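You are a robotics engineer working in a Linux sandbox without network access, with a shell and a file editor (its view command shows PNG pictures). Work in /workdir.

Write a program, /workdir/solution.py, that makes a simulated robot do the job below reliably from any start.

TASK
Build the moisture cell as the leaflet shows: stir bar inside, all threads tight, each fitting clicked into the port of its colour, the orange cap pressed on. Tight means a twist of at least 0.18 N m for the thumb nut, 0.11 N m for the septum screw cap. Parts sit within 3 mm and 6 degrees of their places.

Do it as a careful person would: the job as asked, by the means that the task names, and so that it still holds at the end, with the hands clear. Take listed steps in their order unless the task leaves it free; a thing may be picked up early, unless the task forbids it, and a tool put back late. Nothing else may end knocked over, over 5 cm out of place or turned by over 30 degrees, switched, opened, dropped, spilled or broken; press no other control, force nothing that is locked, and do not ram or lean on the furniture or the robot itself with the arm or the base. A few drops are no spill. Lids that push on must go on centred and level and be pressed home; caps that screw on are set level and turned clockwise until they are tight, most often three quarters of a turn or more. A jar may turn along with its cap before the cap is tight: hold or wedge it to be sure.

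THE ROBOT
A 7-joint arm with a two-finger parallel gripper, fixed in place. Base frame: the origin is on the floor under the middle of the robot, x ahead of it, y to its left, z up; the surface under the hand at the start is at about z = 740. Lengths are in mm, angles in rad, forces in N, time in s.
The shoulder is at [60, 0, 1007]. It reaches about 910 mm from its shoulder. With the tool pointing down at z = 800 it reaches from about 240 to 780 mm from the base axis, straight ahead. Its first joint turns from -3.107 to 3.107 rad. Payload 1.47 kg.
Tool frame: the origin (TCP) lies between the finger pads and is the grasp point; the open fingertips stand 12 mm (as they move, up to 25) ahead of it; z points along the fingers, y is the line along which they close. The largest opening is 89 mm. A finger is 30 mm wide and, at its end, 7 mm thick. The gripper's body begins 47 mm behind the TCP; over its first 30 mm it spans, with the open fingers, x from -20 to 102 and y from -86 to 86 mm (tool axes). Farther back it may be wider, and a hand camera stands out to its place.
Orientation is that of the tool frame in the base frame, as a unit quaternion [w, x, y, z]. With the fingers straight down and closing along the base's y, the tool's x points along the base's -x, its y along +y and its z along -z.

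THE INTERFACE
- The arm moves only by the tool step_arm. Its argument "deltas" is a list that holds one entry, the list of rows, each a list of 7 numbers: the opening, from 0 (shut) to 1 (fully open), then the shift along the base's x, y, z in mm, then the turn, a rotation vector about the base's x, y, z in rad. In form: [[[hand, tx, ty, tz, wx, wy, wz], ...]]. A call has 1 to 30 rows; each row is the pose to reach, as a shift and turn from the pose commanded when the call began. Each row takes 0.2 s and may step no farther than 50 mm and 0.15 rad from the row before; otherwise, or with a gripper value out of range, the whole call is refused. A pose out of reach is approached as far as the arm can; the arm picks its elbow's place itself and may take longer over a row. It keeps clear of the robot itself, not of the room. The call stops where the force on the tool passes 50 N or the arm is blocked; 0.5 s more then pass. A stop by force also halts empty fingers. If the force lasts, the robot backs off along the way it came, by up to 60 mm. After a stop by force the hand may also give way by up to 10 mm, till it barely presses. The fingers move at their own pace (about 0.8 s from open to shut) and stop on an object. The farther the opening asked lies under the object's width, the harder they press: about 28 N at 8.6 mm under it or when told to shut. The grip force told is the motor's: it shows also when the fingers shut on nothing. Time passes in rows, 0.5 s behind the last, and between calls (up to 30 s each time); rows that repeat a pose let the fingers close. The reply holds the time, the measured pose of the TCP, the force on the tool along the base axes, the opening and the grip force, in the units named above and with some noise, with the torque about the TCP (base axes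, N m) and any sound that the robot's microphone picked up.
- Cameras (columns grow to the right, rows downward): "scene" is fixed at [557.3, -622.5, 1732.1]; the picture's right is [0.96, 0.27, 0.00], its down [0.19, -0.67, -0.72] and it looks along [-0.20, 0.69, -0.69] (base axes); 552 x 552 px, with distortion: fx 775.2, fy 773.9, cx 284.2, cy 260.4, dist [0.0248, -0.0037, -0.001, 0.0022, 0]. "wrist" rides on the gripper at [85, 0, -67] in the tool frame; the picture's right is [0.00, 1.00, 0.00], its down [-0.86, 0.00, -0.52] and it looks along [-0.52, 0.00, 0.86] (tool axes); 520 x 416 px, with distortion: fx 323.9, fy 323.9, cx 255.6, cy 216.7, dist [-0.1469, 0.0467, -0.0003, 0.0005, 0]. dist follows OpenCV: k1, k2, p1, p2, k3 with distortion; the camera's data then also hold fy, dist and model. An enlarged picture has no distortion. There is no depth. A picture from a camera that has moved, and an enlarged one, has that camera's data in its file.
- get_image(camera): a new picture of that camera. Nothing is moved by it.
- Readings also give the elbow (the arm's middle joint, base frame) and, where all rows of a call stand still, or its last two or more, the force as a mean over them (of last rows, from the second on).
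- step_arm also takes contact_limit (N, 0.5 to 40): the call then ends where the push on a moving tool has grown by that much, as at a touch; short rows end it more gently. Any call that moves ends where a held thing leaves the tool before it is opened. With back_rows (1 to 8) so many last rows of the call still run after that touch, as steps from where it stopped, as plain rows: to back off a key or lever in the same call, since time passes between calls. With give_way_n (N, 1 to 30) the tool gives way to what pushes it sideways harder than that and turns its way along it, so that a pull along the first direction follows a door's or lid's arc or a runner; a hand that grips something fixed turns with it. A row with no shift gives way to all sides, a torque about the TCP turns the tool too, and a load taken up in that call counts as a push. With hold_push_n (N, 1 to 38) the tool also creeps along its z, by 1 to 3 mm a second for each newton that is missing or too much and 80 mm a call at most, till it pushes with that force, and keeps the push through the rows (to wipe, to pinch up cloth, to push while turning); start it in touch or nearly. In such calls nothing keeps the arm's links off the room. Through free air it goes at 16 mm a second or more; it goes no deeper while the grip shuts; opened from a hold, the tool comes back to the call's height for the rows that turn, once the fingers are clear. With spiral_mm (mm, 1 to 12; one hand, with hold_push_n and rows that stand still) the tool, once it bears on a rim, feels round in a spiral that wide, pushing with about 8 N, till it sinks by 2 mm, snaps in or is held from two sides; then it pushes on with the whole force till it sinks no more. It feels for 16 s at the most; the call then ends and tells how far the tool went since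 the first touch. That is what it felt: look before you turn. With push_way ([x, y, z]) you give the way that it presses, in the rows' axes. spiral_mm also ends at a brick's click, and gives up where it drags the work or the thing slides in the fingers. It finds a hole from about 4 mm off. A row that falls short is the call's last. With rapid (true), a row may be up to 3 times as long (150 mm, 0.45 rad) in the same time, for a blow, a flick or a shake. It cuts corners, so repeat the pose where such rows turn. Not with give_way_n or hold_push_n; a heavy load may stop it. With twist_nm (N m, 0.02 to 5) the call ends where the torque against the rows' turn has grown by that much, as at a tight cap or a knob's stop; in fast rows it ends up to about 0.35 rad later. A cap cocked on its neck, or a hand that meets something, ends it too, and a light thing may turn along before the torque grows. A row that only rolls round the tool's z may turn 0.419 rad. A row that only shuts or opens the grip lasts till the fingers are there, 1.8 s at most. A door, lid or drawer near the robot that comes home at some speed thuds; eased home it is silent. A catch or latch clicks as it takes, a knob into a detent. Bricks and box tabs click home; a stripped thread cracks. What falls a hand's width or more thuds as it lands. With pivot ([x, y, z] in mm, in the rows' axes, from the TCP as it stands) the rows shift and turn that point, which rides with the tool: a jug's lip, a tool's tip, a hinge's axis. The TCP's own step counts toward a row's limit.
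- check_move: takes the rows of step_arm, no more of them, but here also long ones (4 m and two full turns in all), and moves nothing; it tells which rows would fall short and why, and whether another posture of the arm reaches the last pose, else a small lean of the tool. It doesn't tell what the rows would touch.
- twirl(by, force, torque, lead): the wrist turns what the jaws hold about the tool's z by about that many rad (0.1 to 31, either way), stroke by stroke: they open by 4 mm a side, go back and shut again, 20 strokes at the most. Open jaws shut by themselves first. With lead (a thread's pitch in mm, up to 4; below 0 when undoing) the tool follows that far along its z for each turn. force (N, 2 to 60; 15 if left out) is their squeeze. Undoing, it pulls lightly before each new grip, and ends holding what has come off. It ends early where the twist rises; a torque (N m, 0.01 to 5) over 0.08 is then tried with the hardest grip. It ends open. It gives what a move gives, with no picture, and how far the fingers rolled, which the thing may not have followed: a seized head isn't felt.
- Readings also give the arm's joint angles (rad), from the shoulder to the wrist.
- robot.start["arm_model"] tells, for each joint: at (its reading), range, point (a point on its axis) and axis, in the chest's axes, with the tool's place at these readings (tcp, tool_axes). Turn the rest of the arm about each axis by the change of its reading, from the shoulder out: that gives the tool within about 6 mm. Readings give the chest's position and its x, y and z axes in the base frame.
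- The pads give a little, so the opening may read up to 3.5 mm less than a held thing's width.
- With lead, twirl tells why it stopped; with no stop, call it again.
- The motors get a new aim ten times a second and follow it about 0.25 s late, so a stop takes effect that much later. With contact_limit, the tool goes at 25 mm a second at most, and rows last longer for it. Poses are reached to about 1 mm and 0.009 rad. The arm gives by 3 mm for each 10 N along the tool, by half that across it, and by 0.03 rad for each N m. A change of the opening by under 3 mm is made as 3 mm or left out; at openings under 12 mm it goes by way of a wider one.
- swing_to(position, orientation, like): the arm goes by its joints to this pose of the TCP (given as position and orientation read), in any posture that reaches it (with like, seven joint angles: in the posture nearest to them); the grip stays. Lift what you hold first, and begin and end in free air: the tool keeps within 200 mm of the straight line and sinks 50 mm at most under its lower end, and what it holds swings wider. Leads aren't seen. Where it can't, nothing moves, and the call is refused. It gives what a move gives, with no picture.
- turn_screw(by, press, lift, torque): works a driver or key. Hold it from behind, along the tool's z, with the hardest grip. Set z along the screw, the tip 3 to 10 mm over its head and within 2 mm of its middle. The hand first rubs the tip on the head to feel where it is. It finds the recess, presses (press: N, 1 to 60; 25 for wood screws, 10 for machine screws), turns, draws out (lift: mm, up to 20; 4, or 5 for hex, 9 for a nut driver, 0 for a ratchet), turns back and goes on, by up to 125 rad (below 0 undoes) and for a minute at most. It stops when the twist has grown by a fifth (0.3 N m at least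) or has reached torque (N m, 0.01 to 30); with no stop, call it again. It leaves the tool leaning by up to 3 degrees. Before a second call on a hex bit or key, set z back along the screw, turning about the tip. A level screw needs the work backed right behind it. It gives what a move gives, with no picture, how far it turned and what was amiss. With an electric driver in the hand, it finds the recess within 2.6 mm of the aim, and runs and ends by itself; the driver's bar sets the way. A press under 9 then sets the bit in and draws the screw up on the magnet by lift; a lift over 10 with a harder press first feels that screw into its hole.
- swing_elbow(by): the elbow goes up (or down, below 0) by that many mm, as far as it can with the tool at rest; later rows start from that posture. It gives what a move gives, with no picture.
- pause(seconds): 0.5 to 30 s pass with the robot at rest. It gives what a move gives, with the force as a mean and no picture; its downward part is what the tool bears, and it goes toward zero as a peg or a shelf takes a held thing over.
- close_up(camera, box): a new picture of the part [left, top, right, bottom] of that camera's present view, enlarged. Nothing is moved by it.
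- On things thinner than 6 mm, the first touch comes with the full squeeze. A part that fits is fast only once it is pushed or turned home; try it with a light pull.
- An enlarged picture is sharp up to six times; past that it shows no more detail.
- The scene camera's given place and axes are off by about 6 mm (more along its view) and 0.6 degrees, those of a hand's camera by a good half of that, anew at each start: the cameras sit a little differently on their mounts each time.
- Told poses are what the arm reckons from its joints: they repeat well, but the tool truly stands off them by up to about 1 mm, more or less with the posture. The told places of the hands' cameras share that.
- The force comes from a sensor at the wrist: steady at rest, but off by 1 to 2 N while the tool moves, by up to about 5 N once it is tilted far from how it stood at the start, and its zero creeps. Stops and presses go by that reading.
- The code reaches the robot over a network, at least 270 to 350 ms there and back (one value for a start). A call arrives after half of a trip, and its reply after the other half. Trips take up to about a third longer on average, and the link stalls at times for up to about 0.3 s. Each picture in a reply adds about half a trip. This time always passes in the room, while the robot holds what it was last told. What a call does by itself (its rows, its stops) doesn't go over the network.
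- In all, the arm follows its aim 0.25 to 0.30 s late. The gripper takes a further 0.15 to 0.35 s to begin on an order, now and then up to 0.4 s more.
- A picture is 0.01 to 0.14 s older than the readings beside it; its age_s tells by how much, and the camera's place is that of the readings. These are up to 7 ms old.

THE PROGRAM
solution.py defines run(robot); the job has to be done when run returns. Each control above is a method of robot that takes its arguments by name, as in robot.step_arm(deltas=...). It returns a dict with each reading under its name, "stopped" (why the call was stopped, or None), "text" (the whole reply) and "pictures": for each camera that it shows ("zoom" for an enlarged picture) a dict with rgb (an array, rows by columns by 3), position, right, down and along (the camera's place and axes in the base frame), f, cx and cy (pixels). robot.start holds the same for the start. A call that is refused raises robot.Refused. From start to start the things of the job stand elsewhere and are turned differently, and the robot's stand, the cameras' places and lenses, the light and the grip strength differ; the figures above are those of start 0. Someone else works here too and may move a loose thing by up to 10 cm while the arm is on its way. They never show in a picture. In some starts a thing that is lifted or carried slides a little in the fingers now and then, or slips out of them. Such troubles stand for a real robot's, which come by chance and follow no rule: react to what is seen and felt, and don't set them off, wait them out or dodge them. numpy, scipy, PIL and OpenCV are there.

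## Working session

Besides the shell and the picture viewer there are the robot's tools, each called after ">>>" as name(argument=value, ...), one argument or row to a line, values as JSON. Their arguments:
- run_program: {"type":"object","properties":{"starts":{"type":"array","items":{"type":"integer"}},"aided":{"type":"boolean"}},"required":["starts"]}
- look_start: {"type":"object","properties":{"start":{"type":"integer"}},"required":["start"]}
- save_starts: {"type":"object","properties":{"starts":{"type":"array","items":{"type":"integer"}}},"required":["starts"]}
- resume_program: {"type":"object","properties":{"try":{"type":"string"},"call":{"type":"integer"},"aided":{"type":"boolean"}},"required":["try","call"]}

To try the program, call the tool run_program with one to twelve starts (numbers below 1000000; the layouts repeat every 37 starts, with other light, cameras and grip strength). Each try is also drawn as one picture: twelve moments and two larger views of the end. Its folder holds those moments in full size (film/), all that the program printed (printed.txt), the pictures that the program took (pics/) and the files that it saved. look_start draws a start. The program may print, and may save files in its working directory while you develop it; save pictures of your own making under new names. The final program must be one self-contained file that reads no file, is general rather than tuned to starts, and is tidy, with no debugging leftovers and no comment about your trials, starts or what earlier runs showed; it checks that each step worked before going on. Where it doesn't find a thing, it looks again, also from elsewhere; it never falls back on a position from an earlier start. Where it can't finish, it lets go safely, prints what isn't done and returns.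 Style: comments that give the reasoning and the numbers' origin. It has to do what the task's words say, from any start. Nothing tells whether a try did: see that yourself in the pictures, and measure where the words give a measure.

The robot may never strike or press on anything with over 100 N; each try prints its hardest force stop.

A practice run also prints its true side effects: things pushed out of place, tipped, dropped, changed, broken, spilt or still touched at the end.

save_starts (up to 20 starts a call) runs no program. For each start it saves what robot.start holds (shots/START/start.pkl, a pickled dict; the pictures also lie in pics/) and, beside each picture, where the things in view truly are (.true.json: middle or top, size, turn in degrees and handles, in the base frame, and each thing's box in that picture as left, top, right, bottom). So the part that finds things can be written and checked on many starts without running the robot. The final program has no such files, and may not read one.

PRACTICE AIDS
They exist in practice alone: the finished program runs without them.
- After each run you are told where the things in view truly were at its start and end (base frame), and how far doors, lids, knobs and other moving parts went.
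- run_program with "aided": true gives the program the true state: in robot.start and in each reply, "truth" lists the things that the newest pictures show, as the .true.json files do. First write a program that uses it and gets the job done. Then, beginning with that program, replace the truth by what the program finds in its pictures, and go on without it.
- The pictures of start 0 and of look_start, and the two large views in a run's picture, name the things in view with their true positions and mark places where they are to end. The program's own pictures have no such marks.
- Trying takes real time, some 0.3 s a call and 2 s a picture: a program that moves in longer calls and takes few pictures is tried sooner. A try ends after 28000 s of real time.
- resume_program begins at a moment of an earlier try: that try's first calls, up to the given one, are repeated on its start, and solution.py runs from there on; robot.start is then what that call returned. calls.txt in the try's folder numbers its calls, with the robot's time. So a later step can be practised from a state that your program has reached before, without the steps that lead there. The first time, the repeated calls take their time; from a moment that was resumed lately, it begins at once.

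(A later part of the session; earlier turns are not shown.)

>>> run_program(
  starts=[191,228,238,197,149,151,152,155,158,161,163,166],
  aided=true,
)

```text
start 191: the program ran to its end; ended at 1213 s after 488 calls; force stops 0; side effects: none; picture: runs/031_start191/film.png
truly, at the start (base frame, mm): glass cell middle [380.0, 608.0, 776.0], turned 32.0 degrees; cell stir bar middle [166.0, 687.0, 744.0], turned -110.0 degrees; seal ring middle [62.0, 629.0, 746.0], turned 151.0 degrees; cell lid middle [308.0, 383.0, 754.0], turned -64.0 degrees; septum middle [234.0, 783.0, 748.0], turned 146.0 degrees; sieve cartridge middle [587.0, 106.0, 769.0], turned -149.0 degrees; thumb nut middle [323.0, 721.0, 748.0], turned -18.0 degrees; thumb nut middle [248.0, 717.0, 748.0], turned -163.0 degrees; septum screw cap middle [311.0, 537.0, 750.0], turned 103.0 degrees; platinum electrode middle [609.0, 297.0, 798.0], turned -41.0 degrees; dosing tip middle [684.0, 231.0, 795.0], turned -41.0 degrees; drain tube middle [647.0, 264.0, 795.0], turned -41.0 degrees; port stopper middle [658.0, 372.0, 748.0], turned 108.0 degrees; drying tube middle [379.0, 281.0, 750.0], turned 44.0 degrees; drying tube cap middle [425.0, 280.0, 753.0], turned 9.0 degrees; sieve stand middle [455.0, 186.0, 753.0], turned -45.0 degrees
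truly, at the end (base frame, mm): glass cell middle [445.0, 445.0, 811.0], turned -98.0 degrees; cell stir bar middle [442.0, 453.0, 783.0], turned -129.0 degrees; seal ring middle [444.0, 445.0, 844.0], turned 100.0 degrees; cell lid middle [445.0, 445.0, 864.0], turned -45.0 degrees; septum middle [445.0, 445.0, 879.0], turned -115.0 degrees; thumb nut middle [413.0, 503.0, 868.0], turned -43.0 degrees; thumb nut middle [503.0, 413.0, 868.0], turned -131.0 degrees; septum screw cap middle [445.0, 445.0, 880.0], turned 84.0 degrees; platinum electrode middle [432.0, 470.0, 862.0], turned 101.0 degrees; dosing tip middle [470.0, 432.0, 859.0], turned -77.0 degrees; drain tube middle [417.0, 440.0, 859.0], turned -168.0 degrees; port stopper middle [440.0, 417.0, 877.0], turned -82.0 degrees; drying tube middle [465.0, 464.0, 885.0], turned 135.0 degrees; drying tube cap middle [465.0, 464.0, 922.0], turned 24.0 degrees; moisture cell leaflet middle [653.0, 596.0, 873.0], turned -40.0 degrees; sieve stand middle [455.0, 186.0, 753.0], turned -45.0 degrees
The moisture cell is built.

start 228: the program ran to its end; ended at 1177 s after 478 calls; force stops 1, the hardest at 50 N; side effects: none; picture: runs/031_start228/film.png
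truly, at the start (base frame, mm): glass cell middle [380.0, 608.0, 776.0], turned 32.0 degrees; cell stir bar middle [166.0, 687.0, 744.0], turned -110.0 degrees; seal ring middle [62.0, 629.0, 746.0], turned 151.0 degrees; cell lid middle [308.0, 383.0, 754.0], turned -64.0 degrees; septum middle [234.0, 783.0, 748.0], turned 146.0 degrees; sieve cartridge middle [587.0, 106.0, 769.0], turned -149.0 degrees; thumb nut middle [323.0, 721.0, 748.0], turned -18.0 degrees; thumb nut middle [248.0, 717.0, 748.0], turned -163.0 degrees; septum screw cap middle [311.0, 537.0, 750.0], turned 103.0 degrees; platinum electrode middle [609.0, 297.0, 798.0], turned -41.0 degrees; dosing tip middle [684.0, 231.0, 795.0], turned -41.0 degrees; drain tube middle [647.0, 264.0, 795.0], turned -41.0 degrees; port stopper middle [658.0, 372.0, 748.0], turned 108.0 degrees; drying tube middle [379.0, 281.0, 750.0], turned 44.0 degrees; drying tube cap middle [425.0, 280.0, 753.0], turned 9.0 degrees; sieve stand middle [455.0, 186.0, 753.0], turned -45.0 degrees
truly, at the end (base frame, mm): glass cell middle [445.0, 444.0, 811.0], turned -108.0 degrees; cell stir bar middle [448.0, 435.0, 783.0], turned -122.0 degrees; seal ring middle [445.0, 444.0, 844.0], turned 149.0 degrees; cell lid middle [444.0, 445.0, 864.0], turned -46.0 degrees; thumb nut middle [503.0, 413.0, 868.0], turned -40.0 degrees; thumb nut middle [413.0, 503.0, 868.0], turned 161.0 degrees; septum screw cap middle [444.0, 445.0, 880.0], turned 87.0 degrees; platinum electrode middle [431.0, 470.0, 862.0], turned -107.0 degrees; dosing tip middle [468.0, 432.0, 859.0], turned 62.0 degrees; drain tube middle [416.0, 441.0, 859.0], turned -12.0 degrees; port stopper middle [439.0, 417.0, 877.0], turned -75.0 degrees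; drying tube middle [464.0, 464.0, 885.0], turned 137.0 degrees; drying tube cap middle [464.0, 464.0, 922.0], turned 35.0 degrees; moisture cell leaflet middle [653.0, 596.0, 873.0], turned -40.0 degrees; septum stand middle [200.0, 568.0, 747.0], turned -45.0 degrees; sieve stand middle [455.0, 186.0, 753.0], turned -45.0 degrees
The moisture cell is built.

start 238: the program ran to its end; ended at 1256 s after 502 calls; force stops 0; side effects: none; picture: runs/031_start238/film.png
truly, at the start (base frame, mm): glass cell middle [176.0, 798.0, 776.0], turned 55.0 degrees; cell stir bar middle [47.0, 551.0, 744.0], turned -55.0 degrees; seal ring middle [87.0, 700.0, 746.0], turned -15.0 degrees; cell lid middle [273.0, 390.0, 754.0], turned 139.0 degrees; septum middle [371.0, 557.0, 748.0], turned 98.0 degrees; sieve cartridge middle [410.0, 153.0, 748.0], turned -59.0 degrees; thumb nut middle [380.0, 249.0, 748.0], turned -28.0 degrees; thumb nut middle [306.0, 729.0, 748.0], turned 143.0 degrees; septum screw cap middle [301.0, 526.0, 750.0], turned -40.0 degrees; platinum electrode middle [639.0, 365.0, 798.0], turned -42.0 degrees; dosing tip middle [713.0, 298.0, 795.0], turned -42.0 degrees; drain tube middle [676.0, 332.0, 795.0], turned -42.0 degrees; port stopper middle [544.0, 344.0, 748.0], turned 160.0 degrees; drying tube middle [609.0, 469.0, 750.0], turned 70.0 degrees; drying tube cap middle [467.0, 306.0, 753.0], turned -54.0 degrees; septum stand middle [200.0, 568.0, 747.0], turned -45.0 degrees
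truly, at the end (base frame, mm): glass cell middle [444.0, 444.0, 811.0], turned -119.0 degrees; seal ring middle [444.0, 444.0, 844.0], turned -60.0 degrees; cell lid middle [444.0, 445.0, 864.0], turned -45.0 degrees; septum middle [444.0, 444.0, 879.0], turned 53.0 degrees; thumb nut middle [503.0, 413.0, 868.0], turned 153.0 degrees; thumb nut middle [413.0, 503.0, 868.0], turned 130.0 degrees; septum screw cap middle [444.0, 445.0, 880.0], turned -63.0 degrees; platinum electrode middle [431.0, 469.0, 862.0], turned 99.0 degrees; dosing tip middle [469.0, 432.0, 859.0], turned 59.0 degrees; drain tube middle [416.0, 440.0, 859.0], turned -29.0 degrees; port stopper middle [439.0, 417.0, 877.0], turned 148.0 degrees; drying tube middle [464.0, 464.0, 885.0], turned -32.0 degrees; drying tube cap middle [464.0, 464.0, 922.0], turned -91.0 degrees; sieve stand middle [453.0, 206.0, 753.0], turned -59.0 degrees; septum stand middle [200.0, 568.0, 747.0], turned -45.0 degrees; electrode holder stand middle [675.0, 332.0, 772.0], turned -42.0 degrees
The moisture cell is built.

start 197: the program ran to its end; ended at 1297 s after 530 calls; force stops 0; side effects: none; picture: runs/031_start197/film.png
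truly, at the start (base frame, mm): glass cell middle [197.0, 627.0, 776.0], turned 9.0 degrees; cell stir bar middle [368.0, 514.0, 744.0], turned -114.0 degrees; seal ring middle [519.0, 703.0, 746.0], turned 122.0 degrees; cell lid middle [396.0, 297.0, 754.0], turned -51.0 degrees; septum middle [517.0, 470.0, 748.0], turned 59.0 degrees; sieve cartridge middle [654.0, 288.0, 769.0], turned 141.0 degrees; thumb nut middle [254.0, 380.0, 748.0], turned -161.0 degrees; thumb nut middle [434.0, 162.0, 748.0], turned -32.0 degrees; septum screw cap middle [208.0, 428.0, 750.0], turned 147.0 degrees; platinum electrode middle [723.0, 331.0, 798.0], turned -49.0 degrees; dosing tip middle [789.0, 256.0, 795.0], turned -49.0 degrees; drain tube middle [756.0, 293.0, 795.0], turned -49.0 degrees; port stopper middle [552.0, 226.0, 748.0], turned -136.0 degrees; drying tube middle [771.0, 68.0, 750.0], turned -81.0 degrees; drying tube cap middle [657.0, -26.0, 753.0], turned 103.0 degrees; sieve stand middle [523.0, 134.0, 753.0], turned -52.0 degrees
truly, at the end (base frame, mm): glass cell middle [515.0, 373.0, 811.0], turned -5.0 degrees; seal ring middle [515.0, 373.0, 844.0], turned 93.0 degrees; cell lid middle [515.0, 372.0, 864.0], turned -45.0 degrees; thumb nut middle [574.0, 342.0, 868.0], turned 156.0 degrees; thumb nut middle [484.0, 433.0, 868.0], turned -9.0 degrees; septum screw cap middle [515.0, 372.0, 880.0], turned 147.0 degrees; platinum electrode middle [502.0, 397.0, 862.0], turned -121.0 degrees; dosing tip middle [540.0, 360.0, 859.0], turned 19.0 degrees; drain tube middle [487.0, 368.0, 859.0], turned -65.0 degrees; port stopper middle [510.0, 345.0, 877.0], turned -32.0 degrees; drying tube middle [535.0, 392.0, 885.0], turned -123.0 degrees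; drying tube cap middle [535.0, 392.0, 922.0], turned -131.0 degrees; sieve stand middle [523.0, 134.0, 753.0], turned -52.0 degrees; septum stand middle [271.0, 497.0, 747.0], turned -45.0 degrees; electrode holder stand middle [756.0, 293.0, 772.0], turned -49.0 degrees; moisture cell leaflet middle [766.0, 530.0, 873.0], turned -43.0 degrees
Trying again: the arm stopped on its way (the held thing left the tool; the commanded pose is now the measured one).
The moisture cell is built.

start 149: the program ran to its end; ended at 1270 s after 482 calls; force stops 0; side effects: none; picture: runs/031_start149/film.png
truly, at the start (base frame, mm): glass cell middle [471.0, 602.0, 776.0], turned 167.0 degrees; cell stir bar middle [455.0, 495.0, 744.0], turned 11.0 degrees; seal ring middle [320.0, 621.0, 746.0], turned -80.0 degrees; cell lid middle [280.0, 267.0, 754.0], turned -109.0 degrees; septum middle [433.0, 328.0, 748.0], turned -79.0 degrees; sieve cartridge middle [572.0, -91.0, 769.0], turned 142.0 degrees; thumb nut middle [534.0, 254.0, 748.0], turned 134.0 degrees; thumb nut middle [226.0, 576.0, 748.0], turned 164.0 degrees; septum screw cap middle [530.0, 381.0, 750.0], turned 108.0 degrees; platinum electrode middle [447.0, -33.0, 798.0], turned -83.0 degrees; dosing tip middle [459.0, -132.0, 795.0], turned -83.0 degrees; drain tube middle [453.0, -82.0, 795.0], turned -83.0 degrees; port stopper middle [464.0, 102.0, 749.0], turned 53.0 degrees; drying tube middle [245.0, -173.0, 750.0], turned -127.0 degrees; drying tube cap middle [545.0, -24.0, 753.0], turned 21.0 degrees; septum stand middle [343.0, 460.0, 747.0], turned -90.0 degrees
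truly, at the end (base frame, mm): glass cell middle [427.0, 199.0, 811.0], turned -8.0 degrees; cell stir bar middle [427.0, 204.0, 783.0], turned 3.0 degrees; seal ring middle [427.0, 199.0, 844.0], turned -136.0 degrees; cell lid middle [427.0, 200.0, 864.0], turned -90.0 degrees; septum middle [428.0, 200.0, 879.0], turned -120.0 degrees; thumb nut middle [448.0, 136.0, 868.0], turned 124.0 degrees; thumb nut middle [448.0, 264.0, 868.0], turned 130.0 degrees; septum screw cap middle [427.0, 200.0, 880.0], turned 76.0 degrees; platinum electrode middle [436.0, 227.0, 862.0], turned -20.0 degrees; dosing tip middle [436.0, 174.0, 859.0], turned 174.0 degrees; drain tube middle [405.0, 217.0, 859.0], turned -107.0 degrees; port stopper middle [404.0, 184.0, 878.0], turned 116.0 degrees; drying tube middle [455.0, 200.0, 885.0], turned -48.0 degrees; drying tube cap middle [455.0, 200.0, 922.0], turned 21.0 degrees; septum stand middle [343.0, 460.0, 747.0], turned -90.0 degrees; sieve stand middle [253.0, 10.0, 753.0], turned -90.0 degrees
The moisture cell is built.

start 151: the program ran to its end; ended at 1200 s after 470 calls; force stops 0; side effects: none; picture: runs/031_start151/film.png
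truly, at the start (base frame, mm): glass cell middle [367.0, 584.0, 776.0], turned 74.0 degrees; cell stir bar middle [117.0, 608.0, 744.0], turned -8.0 degrees; seal ring middle [295.0, 695.0, 746.0], turned -58.0 degrees; cell lid middle [348.0, 309.0, 754.0], turned -37.0 degrees; septum middle [136.0, 535.0, 748.0], turned 105.0 degrees; sieve cartridge middle [607.0, 84.0, 769.0], turned -128.0 degrees; thumb nut middle [230.0, 418.0, 748.0], turned 23.0 degrees; thumb nut middle [180.0, 780.0, 748.0], turned -96.0 degrees; septum screw cap middle [108.0, 460.0, 750.0], turned -111.0 degrees; platinum electrode middle [644.0, 334.0, 798.0], turned -55.0 degrees; dosing tip middle [701.0, 251.0, 795.0], turned -55.0 degrees; drain tube middle [673.0, 293.0, 795.0], turned -55.0 degrees; port stopper middle [445.0, 198.0, 748.0], turned 146.0 degrees; drying tube middle [506.0, 247.0, 750.0], turned 16.0 degrees; drying tube cap middle [743.0, 131.0, 753.0], turned 14.0 degrees; sieve stand middle [490.0, 151.0, 753.0], turned -45.0 degrees
truly, at the end (base frame, mm): glass cell middle [479.0, 408.0, 811.0], turned 69.0 degrees; cell lid middle [480.0, 409.0, 864.0], turned -45.0 degrees; thumb nut middle [539.0, 378.0, 868.0], turned 64.0 degrees; thumb nut middle [448.0, 468.0, 868.0], turned -33.0 degrees; septum screw cap middle [480.0, 409.0, 880.0], turned -32.0 degrees; platinum electrode middle [468.0, 434.0, 862.0], turned -144.0 degrees; dosing tip middle [505.0, 396.0, 859.0], turned 117.0 degrees; drain tube middle [453.0, 405.0, 859.0], turned 26.0 degrees; port stopper middle [476.0, 381.0, 878.0], turned -76.0 degrees; drying tube middle [500.0, 429.0, 885.0], turned 134.0 degrees; drying tube cap middle [500.0, 429.0, 922.0], turned -101.0 degrees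; electrode holder stand middle [672.0, 292.0, 772.0], turned -56.0 degrees; sieve stand middle [490.0, 151.0, 753.0], turned -45.0 degrees; septum stand middle [235.0, 532.0, 747.0], turned -45.0 degrees; moisture cell leaflet middle [723.0, 605.0, 873.0], turned -52.0 degrees; stopper stand middle [621.0, 168.0, 754.0], turned -45.0 degrees
The moisture cell is built.

start 152: the program ran to its end; ended at 1068 s after 406 calls; force stops 0; side effects: none; picture: runs/031_start152/film.png
truly, at the start (base frame, mm): glass cell middle [390.0, 544.0, 776.0], turned 160.0 degrees; cell stir bar middle [373.0, 423.0, 744.0], turned 40.0 degrees; seal ring middle [155.0, 633.0, 746.0], turned 76.0 degrees; cell lid middle [384.0, 209.0, 754.0], turned 111.0 degrees; septum middle [172.0, 413.0, 748.0], turned -64.0 degrees; sieve cartridge middle [698.0, -23.0, 769.0], turned -7.0 degrees; thumb nut middle [209.0, 354.0, 748.0], turned -41.0 degrees; thumb nut middle [-1.0, 482.0, 748.0], turned -49.0 degrees; septum screw cap middle [269.0, 368.0, 750.0], turned -61.0 degrees; platinum electrode middle [673.0, 202.0, 798.0], turned -27.0 degrees; dosing tip middle [762.0, 156.0, 795.0], turned -27.0 degrees; drain tube middle [718.0, 179.0, 795.0], turned -27.0 degrees; port stopper middle [715.0, 40.0, 748.0], turned -118.0 degrees; drying tube middle [658.0, 300.0, 750.0], turned 173.0 degrees; drying tube cap middle [573.0, 0.0, 753.0], turned 46.0 degrees; sieve stand middle [490.0, 80.0, 753.0], turned -45.0 degrees
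truly, at the end (base frame, mm): glass cell middle [480.0, 338.0, 811.0], turned 133.0 degrees; cell stir bar middle [473.0, 344.0, 783.0], turned 44.0 degrees; seal ring middle [480.0, 338.0, 844.0], turned 46.0 degrees; cell lid middle [479.0, 339.0, 864.0], turned -45.0 degrees; septum middle [480.0, 338.0, 879.0], turned -105.0 degrees; thumb nut middle [448.0, 397.0, 868.0], turned -70.0 degrees; thumb nut middle [539.0, 307.0, 868.0], turned -120.0 degrees; septum screw cap middle [479.0, 339.0, 880.0], turned -94.0 degrees; platinum electrode middle [466.0, 363.0, 862.0], turned -146.0 degrees; dosing tip middle [504.0, 326.0, 859.0], turned 46.0 degrees; drain tube middle [452.0, 334.0, 859.0], turned 13.0 degrees; port stopper middle [475.0, 311.0, 877.0], turned -76.0 degrees; drying tube middle [499.0, 358.0, 885.0], turned 135.0 degrees; drying tube cap middle [499.0, 358.0, 922.0], turned 80.0 degrees; moisture cell leaflet middle [632.0, 571.0, 873.0], turned -48.0 degrees; septum stand middle [235.0, 462.0, 747.0], turned -45.0 degrees
The moisture cell is built.

start 155: the program ran to its end; ended at 1306 s after 517 calls; force stops 0; side effects: none; picture: runs/031_start155/film.png
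truly, at the start (base frame, mm): glass cell middle [421.0, 471.0, 776.0], turned 151.0 degrees; cell stir bar middle [242.0, 313.0, 744.0], turned 57.0 degrees; seal ring middle [163.0, 581.0, 746.0], turned 139.0 degrees; cell lid middle [331.0, 275.0, 754.0], turned 51.0 degrees; septum middle [338.0, 672.0, 748.0], turned 155.0 degrees; sieve cartridge middle [759.0, 18.0, 769.0], turned 132.0 degrees; thumb nut middle [200.0, 362.0, 748.0], turned -136.0 degrees; thumb nut middle [351.0, 619.0, 748.0], turned 121.0 degrees; septum screw cap middle [458.0, 229.0, 750.0], turned 110.0 degrees; platinum electrode middle [694.0, 172.0, 798.0], turned -45.0 degrees; dosing tip middle [764.0, 101.0, 795.0], turned -45.0 degrees; drain tube middle [729.0, 137.0, 795.0], turned -45.0 degrees; port stopper middle [583.0, 125.0, 748.0], turned -66.0 degrees; drying tube middle [830.0, 177.0, 750.0], turned 104.0 degrees; drying tube cap middle [477.0, 138.0, 753.0], turned 131.0 degrees; septum stand middle [271.0, 426.0, 747.0], turned -45.0 degrees
truly, at the end (base frame, mm): glass cell middle [514.0, 303.0, 811.0], turned 145.0 degrees; cell stir bar middle [508.0, 307.0, 783.0], turned 45.0 degrees; seal ring middle [514.0, 302.0, 844.0], turned -88.0 degrees; cell lid middle [515.0, 303.0, 864.0], turned -45.0 degrees; thumb nut middle [574.0, 272.0, 868.0], turned 115.0 degrees; thumb nut middle [484.0, 362.0, 868.0], turned 96.0 degrees; septum screw cap middle [515.0, 303.0, 880.0], turned -81.0 degrees; platinum electrode middle [502.0, 328.0, 862.0], turned -16.0 degrees; dosing tip middle [540.0, 290.0, 859.0], turned 28.0 degrees; drain tube middle [488.0, 298.0, 859.0], turned -8.0 degrees; port stopper middle [511.0, 275.0, 877.0], turned -107.0 degrees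; drying tube middle [535.0, 323.0, 885.0], turned 147.0 degrees; drying tube cap middle [535.0, 323.0, 922.0], turned 152.0 degrees; moisture cell leaflet middle [685.0, 486.0, 873.0], turned -45.0 degrees; septum stand middle [271.0, 426.0, 747.0], turned -45.0 degrees; sieve stand middle [525.0, 45.0, 753.0], turned -45.0 degrees
Trying again: the hand stopped on its way up (stopped in row 2: the held thing left the tool; the commanded pose is now the measured one).
The moisture cell is built.

start 158: the program ran to its end; ended at 1133 s after 435 calls; force stops 0; side effects: none; picture: runs/031_start158/film.png
truly, at the start (base frame, mm): glass cell middle [400.0, 443.0, 776.0], turned 44.0 degrees; cell stir bar middle [107.0, 481.0, 744.0], turned 88.0 degrees; seal ring middle [337.0, 583.0, 746.0], turned -37.0 degrees; cell lid middle [379.0, 179.0, 754.0], turned -50.0 degrees; septum middle [341.0, 374.0, 748.0], turned 150.0 degrees; sieve cartridge middle [739.0, -95.0, 769.0], turned -118.0 degrees; thumb nut middle [148.0, 353.0, 748.0], turned -100.0 degrees; thumb nut middle [209.0, 317.0, 748.0], turned 111.0 degrees; septum screw cap middle [10.0, 457.0, 750.0], turned -172.0 degrees; platinum electrode middle [686.0, 109.0, 798.0], turned -53.0 degrees; dosing tip middle [747.0, 29.0, 795.0], turned -53.0 degrees; drain tube middle [717.0, 69.0, 795.0], turned -53.0 degrees; port stopper middle [637.0, -71.0, 748.0], turned -16.0 degrees; drying tube middle [656.0, 242.0, 750.0], turned 78.0 degrees; drying tube cap middle [589.0, 190.0, 753.0], turned -122.0 degrees; sieve stand middle [490.0, 9.0, 753.0], turned -45.0 degrees
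truly, at the end (base frame, mm): glass cell middle [479.0, 267.0, 811.0], turned 23.0 degrees; seal ring middle [478.0, 267.0, 844.0], turned -85.0 degrees; cell lid middle [479.0, 267.0, 864.0], turned -45.0 degrees; septum middle [479.0, 267.0, 879.0], turned 110.0 degrees; thumb nut middle [539.0, 236.0, 868.0], turned 92.0 degrees; thumb nut middle [448.0, 327.0, 868.0], turned 93.0 degrees; septum screw cap middle [479.0, 267.0, 880.0], turned 102.0 degrees; platinum electrode middle [467.0, 292.0, 862.0], turned -87.0 degrees; dosing tip middle [504.0, 255.0, 859.0], turned 130.0 degrees; drain tube middle [452.0, 263.0, 859.0], turned 18.0 degrees; port stopper middle [475.0, 240.0, 877.0], turned -90.0 degrees; drying tube middle [499.0, 287.0, 885.0], turned -61.0 degrees; drying tube cap middle [499.0, 287.0, 922.0], turned -9.0 degrees; sieve stand middle [490.0, 9.0, 753.0], turned -45.0 degrees; septum stand middle [235.0, 391.0, 747.0], turned -45.0 degrees; moisture cell leaflet middle [673.0, 510.0, 873.0], turned -48.0 degrees
Trying again: the fingers did not close on the glass cell.
The moisture cell is built.

start 161: the program ran to its end; ended at 1495 s after 620 calls; force stops 0; side effects: none; picture: runs/031_start161/film.png
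truly, at the start (base frame, mm): glass cell middle [322.0, 501.0, 776.0], turned -5.0 degrees; cell stir bar middle [34.0, 530.0, 744.0], turned -22.0 degrees; seal ring middle [269.0, 646.0, 746.0], turned 97.0 degrees; cell lid middle [245.0, 311.0, 754.0], turned -52.0 degrees; septum middle [435.0, 446.0, 748.0], turned -41.0 degrees; sieve cartridge middle [344.0, 175.0, 769.0], turned 134.0 degrees; thumb nut middle [384.0, 214.0, 748.0], turned 87.0 degrees; thumb nut middle [-60.0, 545.0, 748.0], turned -47.0 degrees; septum screw cap middle [184.0, 422.0, 750.0], turned -79.0 degrees; platinum electrode middle [569.0, 232.0, 798.0], turned -48.0 degrees; dosing tip middle [635.0, 158.0, 795.0], turned -48.0 degrees; drain tube middle [602.0, 195.0, 795.0], turned -48.0 degrees; port stopper middle [617.0, 277.0, 748.0], turned -172.0 degrees; drying tube middle [609.0, 46.0, 750.0], turned 22.0 degrees; drying tube cap middle [473.0, 415.0, 753.0], turned 153.0 degrees; sieve stand middle [384.0, 115.0, 753.0], turned -45.0 degrees
truly, at the end (base frame, mm): glass cell middle [373.0, 373.0, 811.0], turned 25.0 degrees; cell lid middle [374.0, 373.0, 864.0], turned -45.0 degrees; thumb nut middle [433.0, 342.0, 868.0], turned 20.0 degrees; thumb nut middle [342.0, 433.0, 868.0], turned 106.0 degrees; septum screw cap middle [374.0, 373.0, 880.0], turned 129.0 degrees; platinum electrode middle [361.0, 398.0, 862.0], turned 107.0 degrees; dosing tip middle [399.0, 360.0, 859.0], turned -74.0 degrees; drain tube middle [346.0, 368.0, 859.0], turned -168.0 degrees; port stopper middle [370.0, 345.0, 878.0], turned -75.0 degrees; drying tube middle [394.0, 392.0, 885.0], turned 75.0 degrees; drying tube cap middle [394.0, 393.0, 922.0], turned -150.0 degrees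; moisture cell leaflet middle [631.0, 503.0, 873.0], turned -44.0 degrees; sieve stand middle [384.0, 115.0, 753.0], turned -45.0 degrees; septum stand middle [129.0, 497.0, 747.0], turned -45.0 degrees; stopper stand middle [515.0, 133.0, 754.0], turned -45.0 degrees; electrode holder stand middle [600.0, 194.0, 772.0], turned -48.0 degrees
Trying again: the hand stopped on its way up (stopped in row 1: the held thing left the tool; the commanded pose is now the measured one).
Trying again: the hand stopped on its way up (stopped in row 2: the held thing left the tool; the commanded pose is now the measured one).
Trying again: the hand stopped on its way up (stopped in row 2: the held thing left the tool; the commanded pose is now the measured one).
Trying again: the arm stopped on its way (the held thing left the tool; the commanded pose is now the measured one).
Trying again: swing_to was refused: it found no way there; nothing moved.
The moisture cell is built.

start 163: the program ran to its end; ended at 1198 s after 466 calls; force stops 1, the hardest at 50 N; side effects: none; picture: runs/031_start163/film.png
truly, at the start (base frame, mm): glass cell middle [342.0, 596.0, 776.0], turned -71.0 degrees; cell stir bar middle [286.0, 503.0, 744.0], turned 146.0 degrees; seal ring middle [201.0, 697.0, 746.0], turned -30.0 degrees; cell lid middle [328.0, 265.0, 754.0], turned 48.0 degrees; septum middle [317.0, 453.0, 748.0], turned 136.0 degrees; sieve cartridge middle [434.0, 212.0, 769.0], turned -27.0 degrees; thumb nut middle [521.0, 238.0, 748.0], turned -44.0 degrees; thumb nut middle [83.0, 542.0, 748.0], turned 103.0 degrees; septum screw cap middle [242.0, 306.0, 750.0], turned -105.0 degrees; platinum electrode middle [618.0, 250.0, 798.0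], turned -44.0 degrees; dosing tip middle [689.0, 181.0, 795.0], turned -44.0 degrees; drain tube middle [654.0, 216.0, 795.0], turned -44.0 degrees; port stopper middle [686.0, 58.0, 748.0], turned -70.0 degrees; drying tube middle [654.0, 137.0, 750.0], turned 101.0 degrees; drying tube cap middle [600.0, 1.0, 753.0], turned 164.0 degrees; septum stand middle [200.0, 497.0, 747.0], turned -45.0 degrees
truly, at the end (base frame, mm): glass cell middle [444.0, 373.0, 811.0], turned -104.0 degrees; cell lid middle [444.0, 373.0, 864.0], turned -45.0 degrees; septum middle [444.0, 374.0, 879.0], turned 155.0 degrees; thumb nut middle [413.0, 433.0, 868.0], turned -112.0 degrees; thumb nut middle [503.0, 342.0, 868.0], turned -21.0 degrees; septum screw cap middle [444.0, 373.0, 880.0], turned -130.0 degrees; platinum electrode middle [431.0, 398.0, 862.0], turned 167.0 degrees; dosing tip middle [469.0, 361.0, 859.0], turned 5.0 degrees; drain tube middle [416.0, 369.0, 859.0], turned -87.0 degrees; port stopper middle [440.0, 346.0, 877.0], turned -76.0 degrees; drying tube middle [464.0, 393.0, 885.0], turned 93.0 degrees; drying tube cap middle [464.0, 393.0, 922.0], turned -152.0 degrees; sieve stand middle [455.0, 115.0, 753.0], turned -45.0 degrees; septum stand middle [200.0, 497.0, 747.0], turned -45.0 degrees; electrode holder stand middle [652.0, 215.0, 772.0], turned -44.0 degrees; moisture cell leaflet middle [574.0, 661.0, 873.0], turned -40.0 degrees
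Trying again: the arm stopped on its way (the held thing left the tool; the commanded pose is now the measured one).
The moisture cell is built.

start 166: the program ran to its end; ended at 1243 s after 477 calls; force stops 0; side effects: none; picture: runs/031_start166/film.png
truly, at the start (base frame, mm): glass cell middle [515.0, 130.0, 776.0], turned 61.0 degrees; cell stir bar middle [532.0, 279.0, 744.0], turned 177.0 degrees; seal ring middle [363.0, 282.0, 746.0], turned -96.0 degrees; cell lid middle [308.0, -110.0, 754.0], turned 114.0 degrees; septum middle [383.0, 12.0, 748.0], turned 27.0 degrees; sieve cartridge middle [286.0, -257.0, 748.0], turned -7.0 degrees; thumb nut middle [594.0, -26.0, 748.0], turned 89.0 degrees; thumb nut middle [563.0, 38.0, 748.0], turned -124.0 degrees; septum screw cap middle [613.0, 151.0, 750.0], turned 22.0 degrees; platinum electrode middle [490.0, -319.0, 798.0], turned -86.0 degrees; dosing tip middle [497.0, -419.0, 795.0], turned -86.0 degrees; drain tube middle [494.0, -369.0, 795.0], turned -86.0 degrees; port stopper middle [580.0, -453.0, 748.0], turned 173.0 degrees; drying tube middle [563.0, -287.0, 750.0], turned -75.0 degrees; drying tube cap middle [424.0, -550.0, 753.0], turned 62.0 degrees; sieve stand middle [286.0, -324.0, 753.0], turned -96.0 degrees
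truly, at the end (base frame, mm): cell lid middle [478.0, -150.0, 864.0], turned -90.0 degrees; thumb nut middle [498.0, -86.0, 868.0], turned -83.0 degrees; thumb nut middle [498.0, -214.0, 868.0], turned 127.0 degrees; septum screw cap middle [478.0, -150.0, 880.0], turned 101.0 degrees; platinum electrode middle [487.0, -123.0, 862.0], turned 68.0 degrees; dosing tip middle [487.0, -177.0, 859.0], turned -92.0 degrees; drain tube middle [456.0, -133.0, 859.0], turned 168.0 degrees; port stopper middle [455.0, -166.0, 877.0], turned -119.0 degrees; drying tube middle [506.0, -150.0, 885.0], turned 74.0 degrees; drying tube cap middle [506.0, -150.0, 922.0], turned -24.0 degrees; electrode holder stand middle [493.0, -369.0, 772.0], turned -86.0 degrees; moisture cell leaflet middle [765.0, -114.0, 873.0], turned -98.0 degrees; sieve stand middle [286.0, -324.0, 753.0], turned -96.0 degrees; septum stand middle [393.0, 110.0, 747.0], turned -90.0 degrees; stopper stand middle [408.0, -420.0, 754.0], turned -90.0 degrees
The moisture cell is built.
```

```bash
cd /workdir; wc -l /tmp/shA.txt /tmp/shB.txt; grep -v " ok" /tmp/shA.txt | cut -c1-220 | head -40; echo ----; grep -v " ok" /tmp/shB.txt | cut -c1-220 | head -40; pgrep -af t65
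```

```text
   77 /tmp/shA.txt
   70 /tmp/shB.txt
  147 total
Trying again: no clear way was found.
Trying again: no clear way was found.
Trying again: no clear way was found.
Trying again: no clear way was found.
Trying again: no clear way was found.
Trying again: no clear way was found.
1 521 FAIL no clear way was found 245 calls 46s | park drying tube; HIT hand/glass cell in stir bar -10.4; HIT hand/glass cell in seal ring -4.2; TROUBLE no clear way was found; TROUBLE no clear way was found; TROUBLE no
Trying again: the fingers can not get at the stir bar.
Trying again: the fingers can not get at the stir bar.
Trying again: the fingers can not get at the stir bar.
Trying again: the fingers can not get at the stir bar.
Trying again: the fingers can not get at the stir bar.
Trying again: the fingers can not get at the stir bar.
Trying again: the fingers can not get at the stir bar.
3 536 FAIL the fingers can not get at the stir bar 89 calls 707s | park stir bar; drag [656.22 384.84 765.48] [ 0.  0. -1.] [ 22.26 -20.11   0.  ]; HIT hand/stir bar in glass cell -1.9; drag [677.43 366.49 765.48] [ 0.  
----
```

```bash
cd /workdir; grep "^#" runs/031_start161/log.txt | cut -c1-200 | head -230
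```

```text
# find lid 0.51
# find seal ring 0.77
# find drain tube 0.4
# find dosing tip 0.5
# find electrode 0.43
# find port stopper 0.54
# find drying tube 0.53
# find orange cap 0.73
# find sieve cartridge 0.5
# find septum 0.66
# find rack 0.57
# find stopper stand 0.62
# find septum stand 0.6
# find sieve stand 0.45
# find glass cell 0.42
# find thumb nut 0.68
# find thumb nut 0.6
# find septum screw cap 0.71
# find stir bar 0.44
# plan glass cell (np.float64(0.5385185185185185), np.float64(3.459553680024911e-11), np.float64(1.8975075745547797e-13), array([ 0.,  0., -1.]), array([ 0. ,  0. , 44.8]))
# inspect glass cell [ 0.91 -0.95  0.  ] 0.45 0.39
# in hand [ 0.74 -0.3  -0.99] [0. 0. 0.] 0.49
# in hand [ 0.55 -0.27 -0.99] [ 0. -0.  0.] 0.42
# sight base [0.26 0.12 0.  ] 0.73
# touch -0.4 [ 0.1  -0.1   3.1  -0.03  0.04  0.01]
# sight base [-0.39 -0.03 -0.02] 0.72
# on cell glass cell [-0.88 -0.19  0.31] [0.49 0.34 0.25 0.23 0.22]
# DONE glass cell
# plan stir bar (np.float64(1.5218421052631579), np.float64(1.883948928504789e-10), np.float64(5.875402678423752e-12), array([-1.,  0., -0.]), array([-2.,  0., 12.]))
# inspect stir bar [ 1.11 -0.19  0.  ] 0.83 0.73
# in hand [-0.65 -0.05  1.35] [ 0.  -0.1 -0. ] 0.65
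# in hand [ 0.91  0.44 -0.99] [-0.   0.1 -0. ] 0.69
# sight glass cell [-0.68  0.19  0.12] 0.46
# bar [-3.66 -1.28  0.  ] 0.86 0.55
# DONE stir bar
# plan seal ring (np.float64(3.425), np.float64(2.0624975020291475e-11), np.float64(1.5044811315199672e-11), array([ 0.,  0., -1.]), array([ 0. , 40.7,  6.8]))
# inspect seal ring [ 0.71 -0.61  0.  ] 0.66 0.68
# in hand [-0.44  0.25 -0.93] [-0.01  0.   -0.  ] 0.84
# TROUBLE the hand stopped on its way up (stopped in row 1: the held thing left the tool; the commanded pose is now the measured one)
# find seal ring 0.79
# fallen seal ring 0.69 (array([265.25, 645.7 , 745.07]), array([0., 0., 1.]))
# bar [-3.45 -1.03  0.  ] 0.86 0.53
# plan seal ring (np.float64(3.425), np.float64(1.9661740121686736e-11), np.float64(1.5044811315199672e-11), array([ 0.,  0., -1.]), array([ 0. , 40.7,  6.8]))
# inspect seal ring [ 0.52 -0.25  0.  ] 0.58 0.67
# in hand [-0.27  0.09 -0.85] [-0.  0.  0.] 0.85
# in hand [-0.32  0.17 -0.78] [-0.01  0.    0.  ] 0.82
# sight glass cell [-0.85  0.12  0.04] 0.61
# touch 0.45 [-0.1  -0.1   1.1   0.   -0.02  0.  ]
# in hand [-0.3  -0.22 -0.57] [-0.02 -0.01  0.  ] 0.14
# in hand [ 0.19 -0.09 -0.46] [-0.   -0.01 -0.  ] 0.15
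# in hand [ 0.14 -0.05 -0.09] [-0.01 -0.    0.  ] 0.1
# sight glass cell [-0.99  0.44  0.07] 0.53
# on cell seal ring [ 0.19 -0.32  0.73] [0.79 0.79 0.49 0.1  0.04]
# DONE seal ring
# plan lid (np.float64(2.375), np.float64(1.3721768218712527e-10), np.float64(7.254216182952964e-11), array([ 0.,  0., -1.]), array([ 0. ,  0. , 19.8]))
# inspect lid [0.05 0.91 0.  ] 0.73 0.77
# in hand [ 0.09 -0.2  -0.68] [-0. -0.  0.] 0.84
# TROUBLE the hand stopped on its way up (stopped in row 2: the held thing left the tool; the commanded pose is now the measured one)
# find lid 0.66
# fallen lid 0.68 (array([246.55, 312.66, 753.07]), array([0., 0., 1.]))
# find septum screw cap 0.63
# sight glass cell [-0.46  0.41  0.04] 0.7
# on cell seal ring [-0.09 -0.07  0.28] [0.8  0.8  0.36 0.05 0.02]
# plan lid (np.float64(2.375), np.float64(1.399112963652097e-10), np.float64(7.254216182952964e-11), array([ 0.,  0., -1.]), array([ 0. ,  0. , 19.8]))
# inspect lid [-0.05  0.68  0.  ] 0.68 0.77
# in hand [ 0.54 -0.28 -0.84] [ 0. -0.  0.] 0.83
# TROUBLE the hand stopped on its way up (stopped in row 2: the held thing left the tool; the commanded pose is now the measured one)
# find lid 0.67
# fallen lid 0.67 (array([249.68, 315.4 , 753.07]), array([0., 0., 1.]))
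# find septum screw cap 0.62
# sight glass cell [-0.7   0.24  0.03] 0.65
# on cell seal ring [-0.17  0.09 -0.08] [0.8  0.38 0.28 0.04 0.02]
# plan lid (np.float64(2.375), np.float64(1.4378012410902932e-10), np.float64(7.254216182952964e-11), array([ 0.,  0., -1.]), array([ 0. ,  0. , 19.8]))
# inspect lid [-0.18  1.17  0.  ] 0.73 0.77
# in hand [ 0.56 -0.24 -0.71] [ 0. -0. -0.] 0.83
# in hand [ 0.57 -0.25 -0.63] [-0. -0.  0.] 0.81
# touch 1.23 [-0.3   0.    2.1  -0.08 -0.1  -0.01]
# pushed -0.17 [-0.4  -0.9   7.5   0.1  -0.06  0.02] False
# sight base [ 1.52 -1.14 -0.01] 0.35
# on cell lid [ 0.15 -0.5   1.06] [0.72 0.72 0.05 0.05 0.01]
# DONE lid
# plan thumb nut (np.float64(2.374999999999999), np.float64(1.0456794121453302e-10), np.float64(5.1491892077903884e-11), array([ 0.,  0., -1.]), array([0. , 0. , 8.8]))
# inspect thumb nut [0.87 0.22 0.  ] 0.78 0.67
# in hand [-0.07 -0.08 -0.27] [0. 0. 0.] 0.76
# TROUBLE the arm stopped on its way (the held thing left the tool; the commanded pose is now the measured one)
# find thumb nut 0.76
# fallen thumb nut 0.47 (array([139.02, 568.13, 747.07]), array([ 0., -0., -1.]))
# sight base [-0.26 -0.54  0.05] 0.72
# on cell lid [ 0.77 -0.47  1.34] [0.71 0.71 0.05 0.02 0.02]
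# plan thumb nut None
# park thumb nut
# inspect thumb nut [0.04 0.85 0.  ] 0.66 0.5
# in hand [-0.11  0.12 -0.34] [0.   0.01 0.  ] 0.74
# TROUBLE swing_to was refused: it found no way there; nothing moved
# in hand [-0.35  0.07 -0.12] [-0.    0.04 -0.  ] 0.71
# sight base [-0.61 -0.37  0.03] 0.75
# on cell lid [ 0.74 -0.5   1.16] [0.71 0.71 0.05 0.02 0.01]
# plan thumb nut None
# park thumb nut
# inspect thumb nut [-0.34  0.02  0.  ] 0.63 0.48
# in hand [ 0.16  0.09 -0.11] [0.   0.01 0.  ] 0.74
# in hand [-0.31 -0.03  0.37] [0.   0.05 0.  ] 0.75
# sight base [-0.25 -0.96 -0.03] 0.76
# on cell lid [ 0.62 -0.63  0.68] [0.72 0.69 0.05 0.02 0.01]
# plan thumb nut None
# park thumb nut
# inspect thumb nut [4.76 4.39 0.  ] 0.18 0.28
# find thumb nut 0.79
# inspect thumb nut [ 0.29 -0.05  0.  ] 0.89 0.66
# in hand [-0.11 -0.08 -0.14] [-0. -0. -0.] 0.73
# in hand [-0.23 -0.1   0.04] [-0.  0. -0.] 0.84
# sight base [-0.44  0.08 -0.02] 0.73
# on cell lid [ 0.62 -0.58  0.77] [0.72 0.71 0.05 0.02 0.01]
# plan thumb nut (np.float64(2.374999999999999), np.float64(1.0235342990402463e-10), np.float64(5.1491892077903884e-11), array([ 0.,  0., -1.]), array([0. , 0. , 8.8]))
# inspect thumb nut [-0.8   0.04  0.  ] 0.87 0.65
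# in hand [-0.34 -0.06 -0.08] [ 0.  0. -0.] 0.7
# in hand [-1.22 -0.1   0.82] [ 0.   -0.01 -0.  ] 0.83
# sight base [-0.38 -0.06  0.01] 0.59
# touch 5.88 [-0.3   0.5   0.3   0.01 -0.03  0.03]
# twirled 2.07 False
# twirled -0.08 True
# sight base [-0.24 -0.44  0.01] 0.63
# on cell thumb nut [-0.05  0.02  0.42] [0.72 0.72 0.15 0.09 0.09]
# DONE thumb nut
# plan thumb nut (np.float64(2.374999999999999), np.float64(3.1142485418850275e-10), np.float64(5.669409744200237e-11), array([ 0.,  0., -1.]), array([0. , 0. , 8.8]))
# inspect thumb nut [-0.68 -0.12  0.  ] 0.92 0.67
# in hand [-0.16 -0.07  0.02] [ 0.  0. -0.] 0.87
# in hand [-0.43 -0.11  0.26] [0. 0. 0.] 0.89
# sight base [-0.69  0.14  0.  ] 0.79
# touch 6.44 [ 0.1  -0.4   0.1   0.06  0.    0.03]
# twirled 2.64 False
# twirled 0.42 True
# sight base [0. 0. 0.] 0.0
# on cell thumb nut [-0.02  0.02  1.73] [0.63 0.62 0.56 0.09 0.07]
# DONE thumb nut
# plan septum (np.float64(5.237941319111698), np.float64(0.5958932437870711), np.float64(0.026070389721809355), array([ 0.56,  0.  , -0.83]), array([11.,  0., 17.]))
# inspect septum [-0.3   0.04  0.  ] 0.92 0.72
# in hand [-0.16 -0.17 -0.16] [-0. -0. -0.] 0.9
# in hand [-0.26 -0.17 -0.06] [-0. -0. -0.] 0.89
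# sight lid [ 0.6  -0.88  0.03] 0.88
# touch -0.0 [-0.3   0.1   0.1  -0.02  0.01  0.02]
# sight lid [-0.69 -0.85  0.16] 0.83
# on cell septum [ 0.   -0.05  0.74] [0.66 0.66 0.09 0.07 0.01]
# DONE septum
# plan septum screw cap (np.float64(0.9333333333333333), np.float64(2.8831630909191254e-10), np.float64(8.102001222700011e-11), array([ 0.,  0., -1.]), array([0. , 0. , 5.8]))
# inspect septum screw cap [0.47 0.32 0.  ] 0.74 0.66
# in hand [ 0.02 -0.07 -0.64] [-0.  0.  0.] 0.8
# in hand [-0.06 -0.09 -0.49] [ 0.  0. -0.] 0.84
# sight lid [-0.06 -0.7   0.18] 0.74
# touch 7.5 [-0.1  -0.1   0.6   0.02 -0.01  0.01]
# twirled 1.5 True
# sight lid [ 0.11 -1.25  0.19] 0.85
# on cell septum screw cap [ 0.02 -0.    0.85] [0.55 0.55 0.14 0.06 0.06]
# DONE septum screw cap
# plan drying tube (np.float64(3.4551276192333926), np.float64(0.06079719275984274), np.float64(0.007279068473148193), array([-0.56,  0.  , -0.83]), array([ 3.,  0., 46.]))
# inspect drying tube [0.15 0.86 0.  ] 0.69 0.65
# in hand [ 0.69  0.3  -0.4 ] [-0.   -0.01  0.  ] 0.68
# in hand [ 2.35  0.09 -1.99] [-0.    0.05  0.  ] 0.57
# sight lid [-0.26 -2.19  0.2 ] 0.57
# touch 16.89 [ 0.2   0.1   0.4   0.04  0.   -0.  ]
# spiral 9.22 [-1.3  -3.2  -3.5  -0.13  0.1  -0.04] False
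# touch 8.57 [ 0.   -0.1  -2.4   0.03 -0.01 -0.  ]
# pushed 3.77 [ 1.1  -0.4  16.2  -0.23  0.03 -0.  ] True
# sight lid [-0.46 -1.02  0.18] 0.68
# on cell drying tube [-0.    0.1   0.01] [0.42 0.32 0.15 0.13 0.07]
# DONE drying tube
# plan sieve cartridge (np.float64(2.0), np.float64(1.958994151656796e-12), np.float64(1.598981740171056e-10), array([ 0.,  0., -1.]), array([ 0. ,  0. , 48.5]))
# inspect sieve cartridge [-0.04 -1.14  0.  ] 0.91 0.69
# in hand [ 0.26 -0.67 -0.25] [ 0.    0.01 -0.  ] 0.81
# in hand [ 0.15 -0.55 -0.01] [ 0.    0.01 -0.  ] 0.76
# sight drying tube [ 0.15 -0.53  0.  ] 0.54
# touch 0.51 [-0.1   0.1   0.5   0.01 -0.03  0.01]
# sight drying tube [ 0.02 -0.77  0.  ] 0.62
# on cell sieve cartridge [-0.    0.    0.51] [0.59 0.56 0.2  0.16 0.06]
# DONE sieve cartridge
# plan orange cap (np.float64(2.4180028434701017), np.float64(0.02334884818279194), np.float64(0.00013490095982401023), array([-0.38,  0.  , -0.92]), array([-2. ,  0. , 13.8]))
# inspect orange cap [-1.27  1.12  0.  ] 0.79 0.75
# in hand [ 0.37 -0.15 -1.01] [ 0.    0.01 -0.  ] 0.93
# in hand [ 0.83 -0.11 -1.17] [ 0.    0.02 -0.  ] 0.73
# sight drying tube [-0.34 -1.01 -0.01] 0.4
# touch 1.98 [-0.1  -0.1   0.4  -0.03  0.01  0.01]
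# pushed 3.08 [ 0.6   0.5  25.3  -0.15  0.06  0.03] True
# sight drying tube [-0.25 -0.85 -0.03] 0.67
# on cell orange cap [0.01 0.   0.37] [0.7  0.36 0.25 0.17 0.07]
# DONE orange cap
# plan dosing tip (np.float64(1.09), np.float64(1.131810708921648e-12), np.float64(0.6780353524341696), array([ 0.,  0., -1.]), array([-8.,  0., 57.]))
# inspect dosing tip [-1.43 -0.27  0.  ] 0.78 0.7
# in hand [-1.02 -0.09  0.06] [-0.    0.01  0.  ] 0.87
# in hand [-0.02  0.14 -0.04] [-0.    0.02  0.  ] 0.64
# sight lid [ 0.94 -0.89  0.1 ] 0.61
# touch 13.79 [-0.1   0.1   0.3  -0.01  0.    0.01]
# pushed 4.09 [ 1.2   0.9  25.    0.21  0.08  0.01] False
# pushed 4.46 [ 0.6   0.1  25.1  -0.01  0.    0.  ] True
# sight lid [-0.41 -0.37  0.11] 0.81
# on cell dosing tip [0.01 0.01 0.75] [0.58 0.58 0.26 0.26 0.18]
# DONE dosing tip
# plan electrode (np.float64(1.09), np.float64(1.7371829754836987e-12), np.float64(0.6780353524268316), array([ 0.,  0., -1.]), array([-8.,  0., 57.]))
# inspect electrode [-1.07 -0.82  0.  ] 0.68 0.59
# in hand [-0.77 -0.19 -0.17] [-0.    0.01  0.  ] 0.62
# in hand [-0.29 -0.33 -0.16] [ 0.    0.01 -0.  ] 0.49
# sight lid [ 0.37 -0.01  0.13] 0.66
# touch 1.85 [-0.1  -0.1   0.4   0.   -0.02  0.  ]
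# pushed 2.95 [ 0.1   0.9  24.7  -0.11 -0.14  0.  ] True
# sight lid [-0.01 -0.62  0.04] 0.88
# on cell electrode [-0.02 -0.02  0.7 ] [0.48 0.48 0.26 0.12 0.09]
# DONE electrode
# plan port stopper (np.float64(3.01238241867941), np.float64(0.2146003537442631), np.float64(1.911370055038555), array([ 1.,  0., -0.]), array([ 5.,  0., 36.]))
# inspect port stopper [-0.79  0.68  0.  ] 0.68 0.73
# in hand [ 0.41 -0.13 -0.14] [-0. -0.  0.] 0.67
# in hand [ 0.33 -0.33 -0.12] [-0. -0.  0.] 0.63
# sight lid [0.43 0.18 0.08] 0.62
# touch 13.91 [-0.2   0.2  -0.2   0.05  0.01 -0.02]
# pushed 3.31 [ 0.4   1.1  13.4   0.33 -0.02 -0.09] True
# sight lid [-0.4  -1.1   0.06] 0.59
# on cell port stopper [ 0.    0.06 -0.24] [0.6  0.39 0.19 0.1  0.05]
# DONE port stopper
# plan drain tube (np.float64(2.0), np.float64(1.4918083575812559e-12), np.float64(0.5467325254372424), array([ 0.,  0., -1.]), array([ 0.,  0., 77.]))
# inspect drain tube [-1.7  -1.36  0.  ] 0.75 0.59
# in hand [ 0.29 -0.22  0.  ] [ 0.    0.02 -0.  ] 0.63
# in hand [-0.06  0.29 -0.33] [-0.    0.01 -0.  ] 0.6
# sight lid [-0.1  -1.15  0.07] 0.57
# touch 13.43 [ 0.1   0.2  -0.2   0.04 -0.04  0.  ]
# pushed 2.83 [ 3.    5.   14.6   0.21 -0.09 -0.03] True
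# sight lid [ 0.08 -1.13  0.03] 0.64
# on cell drain tube [-0.09  0.07  0.73] [0.29 0.29 0.19 0.11 0.05]
# DONE drain tube
```

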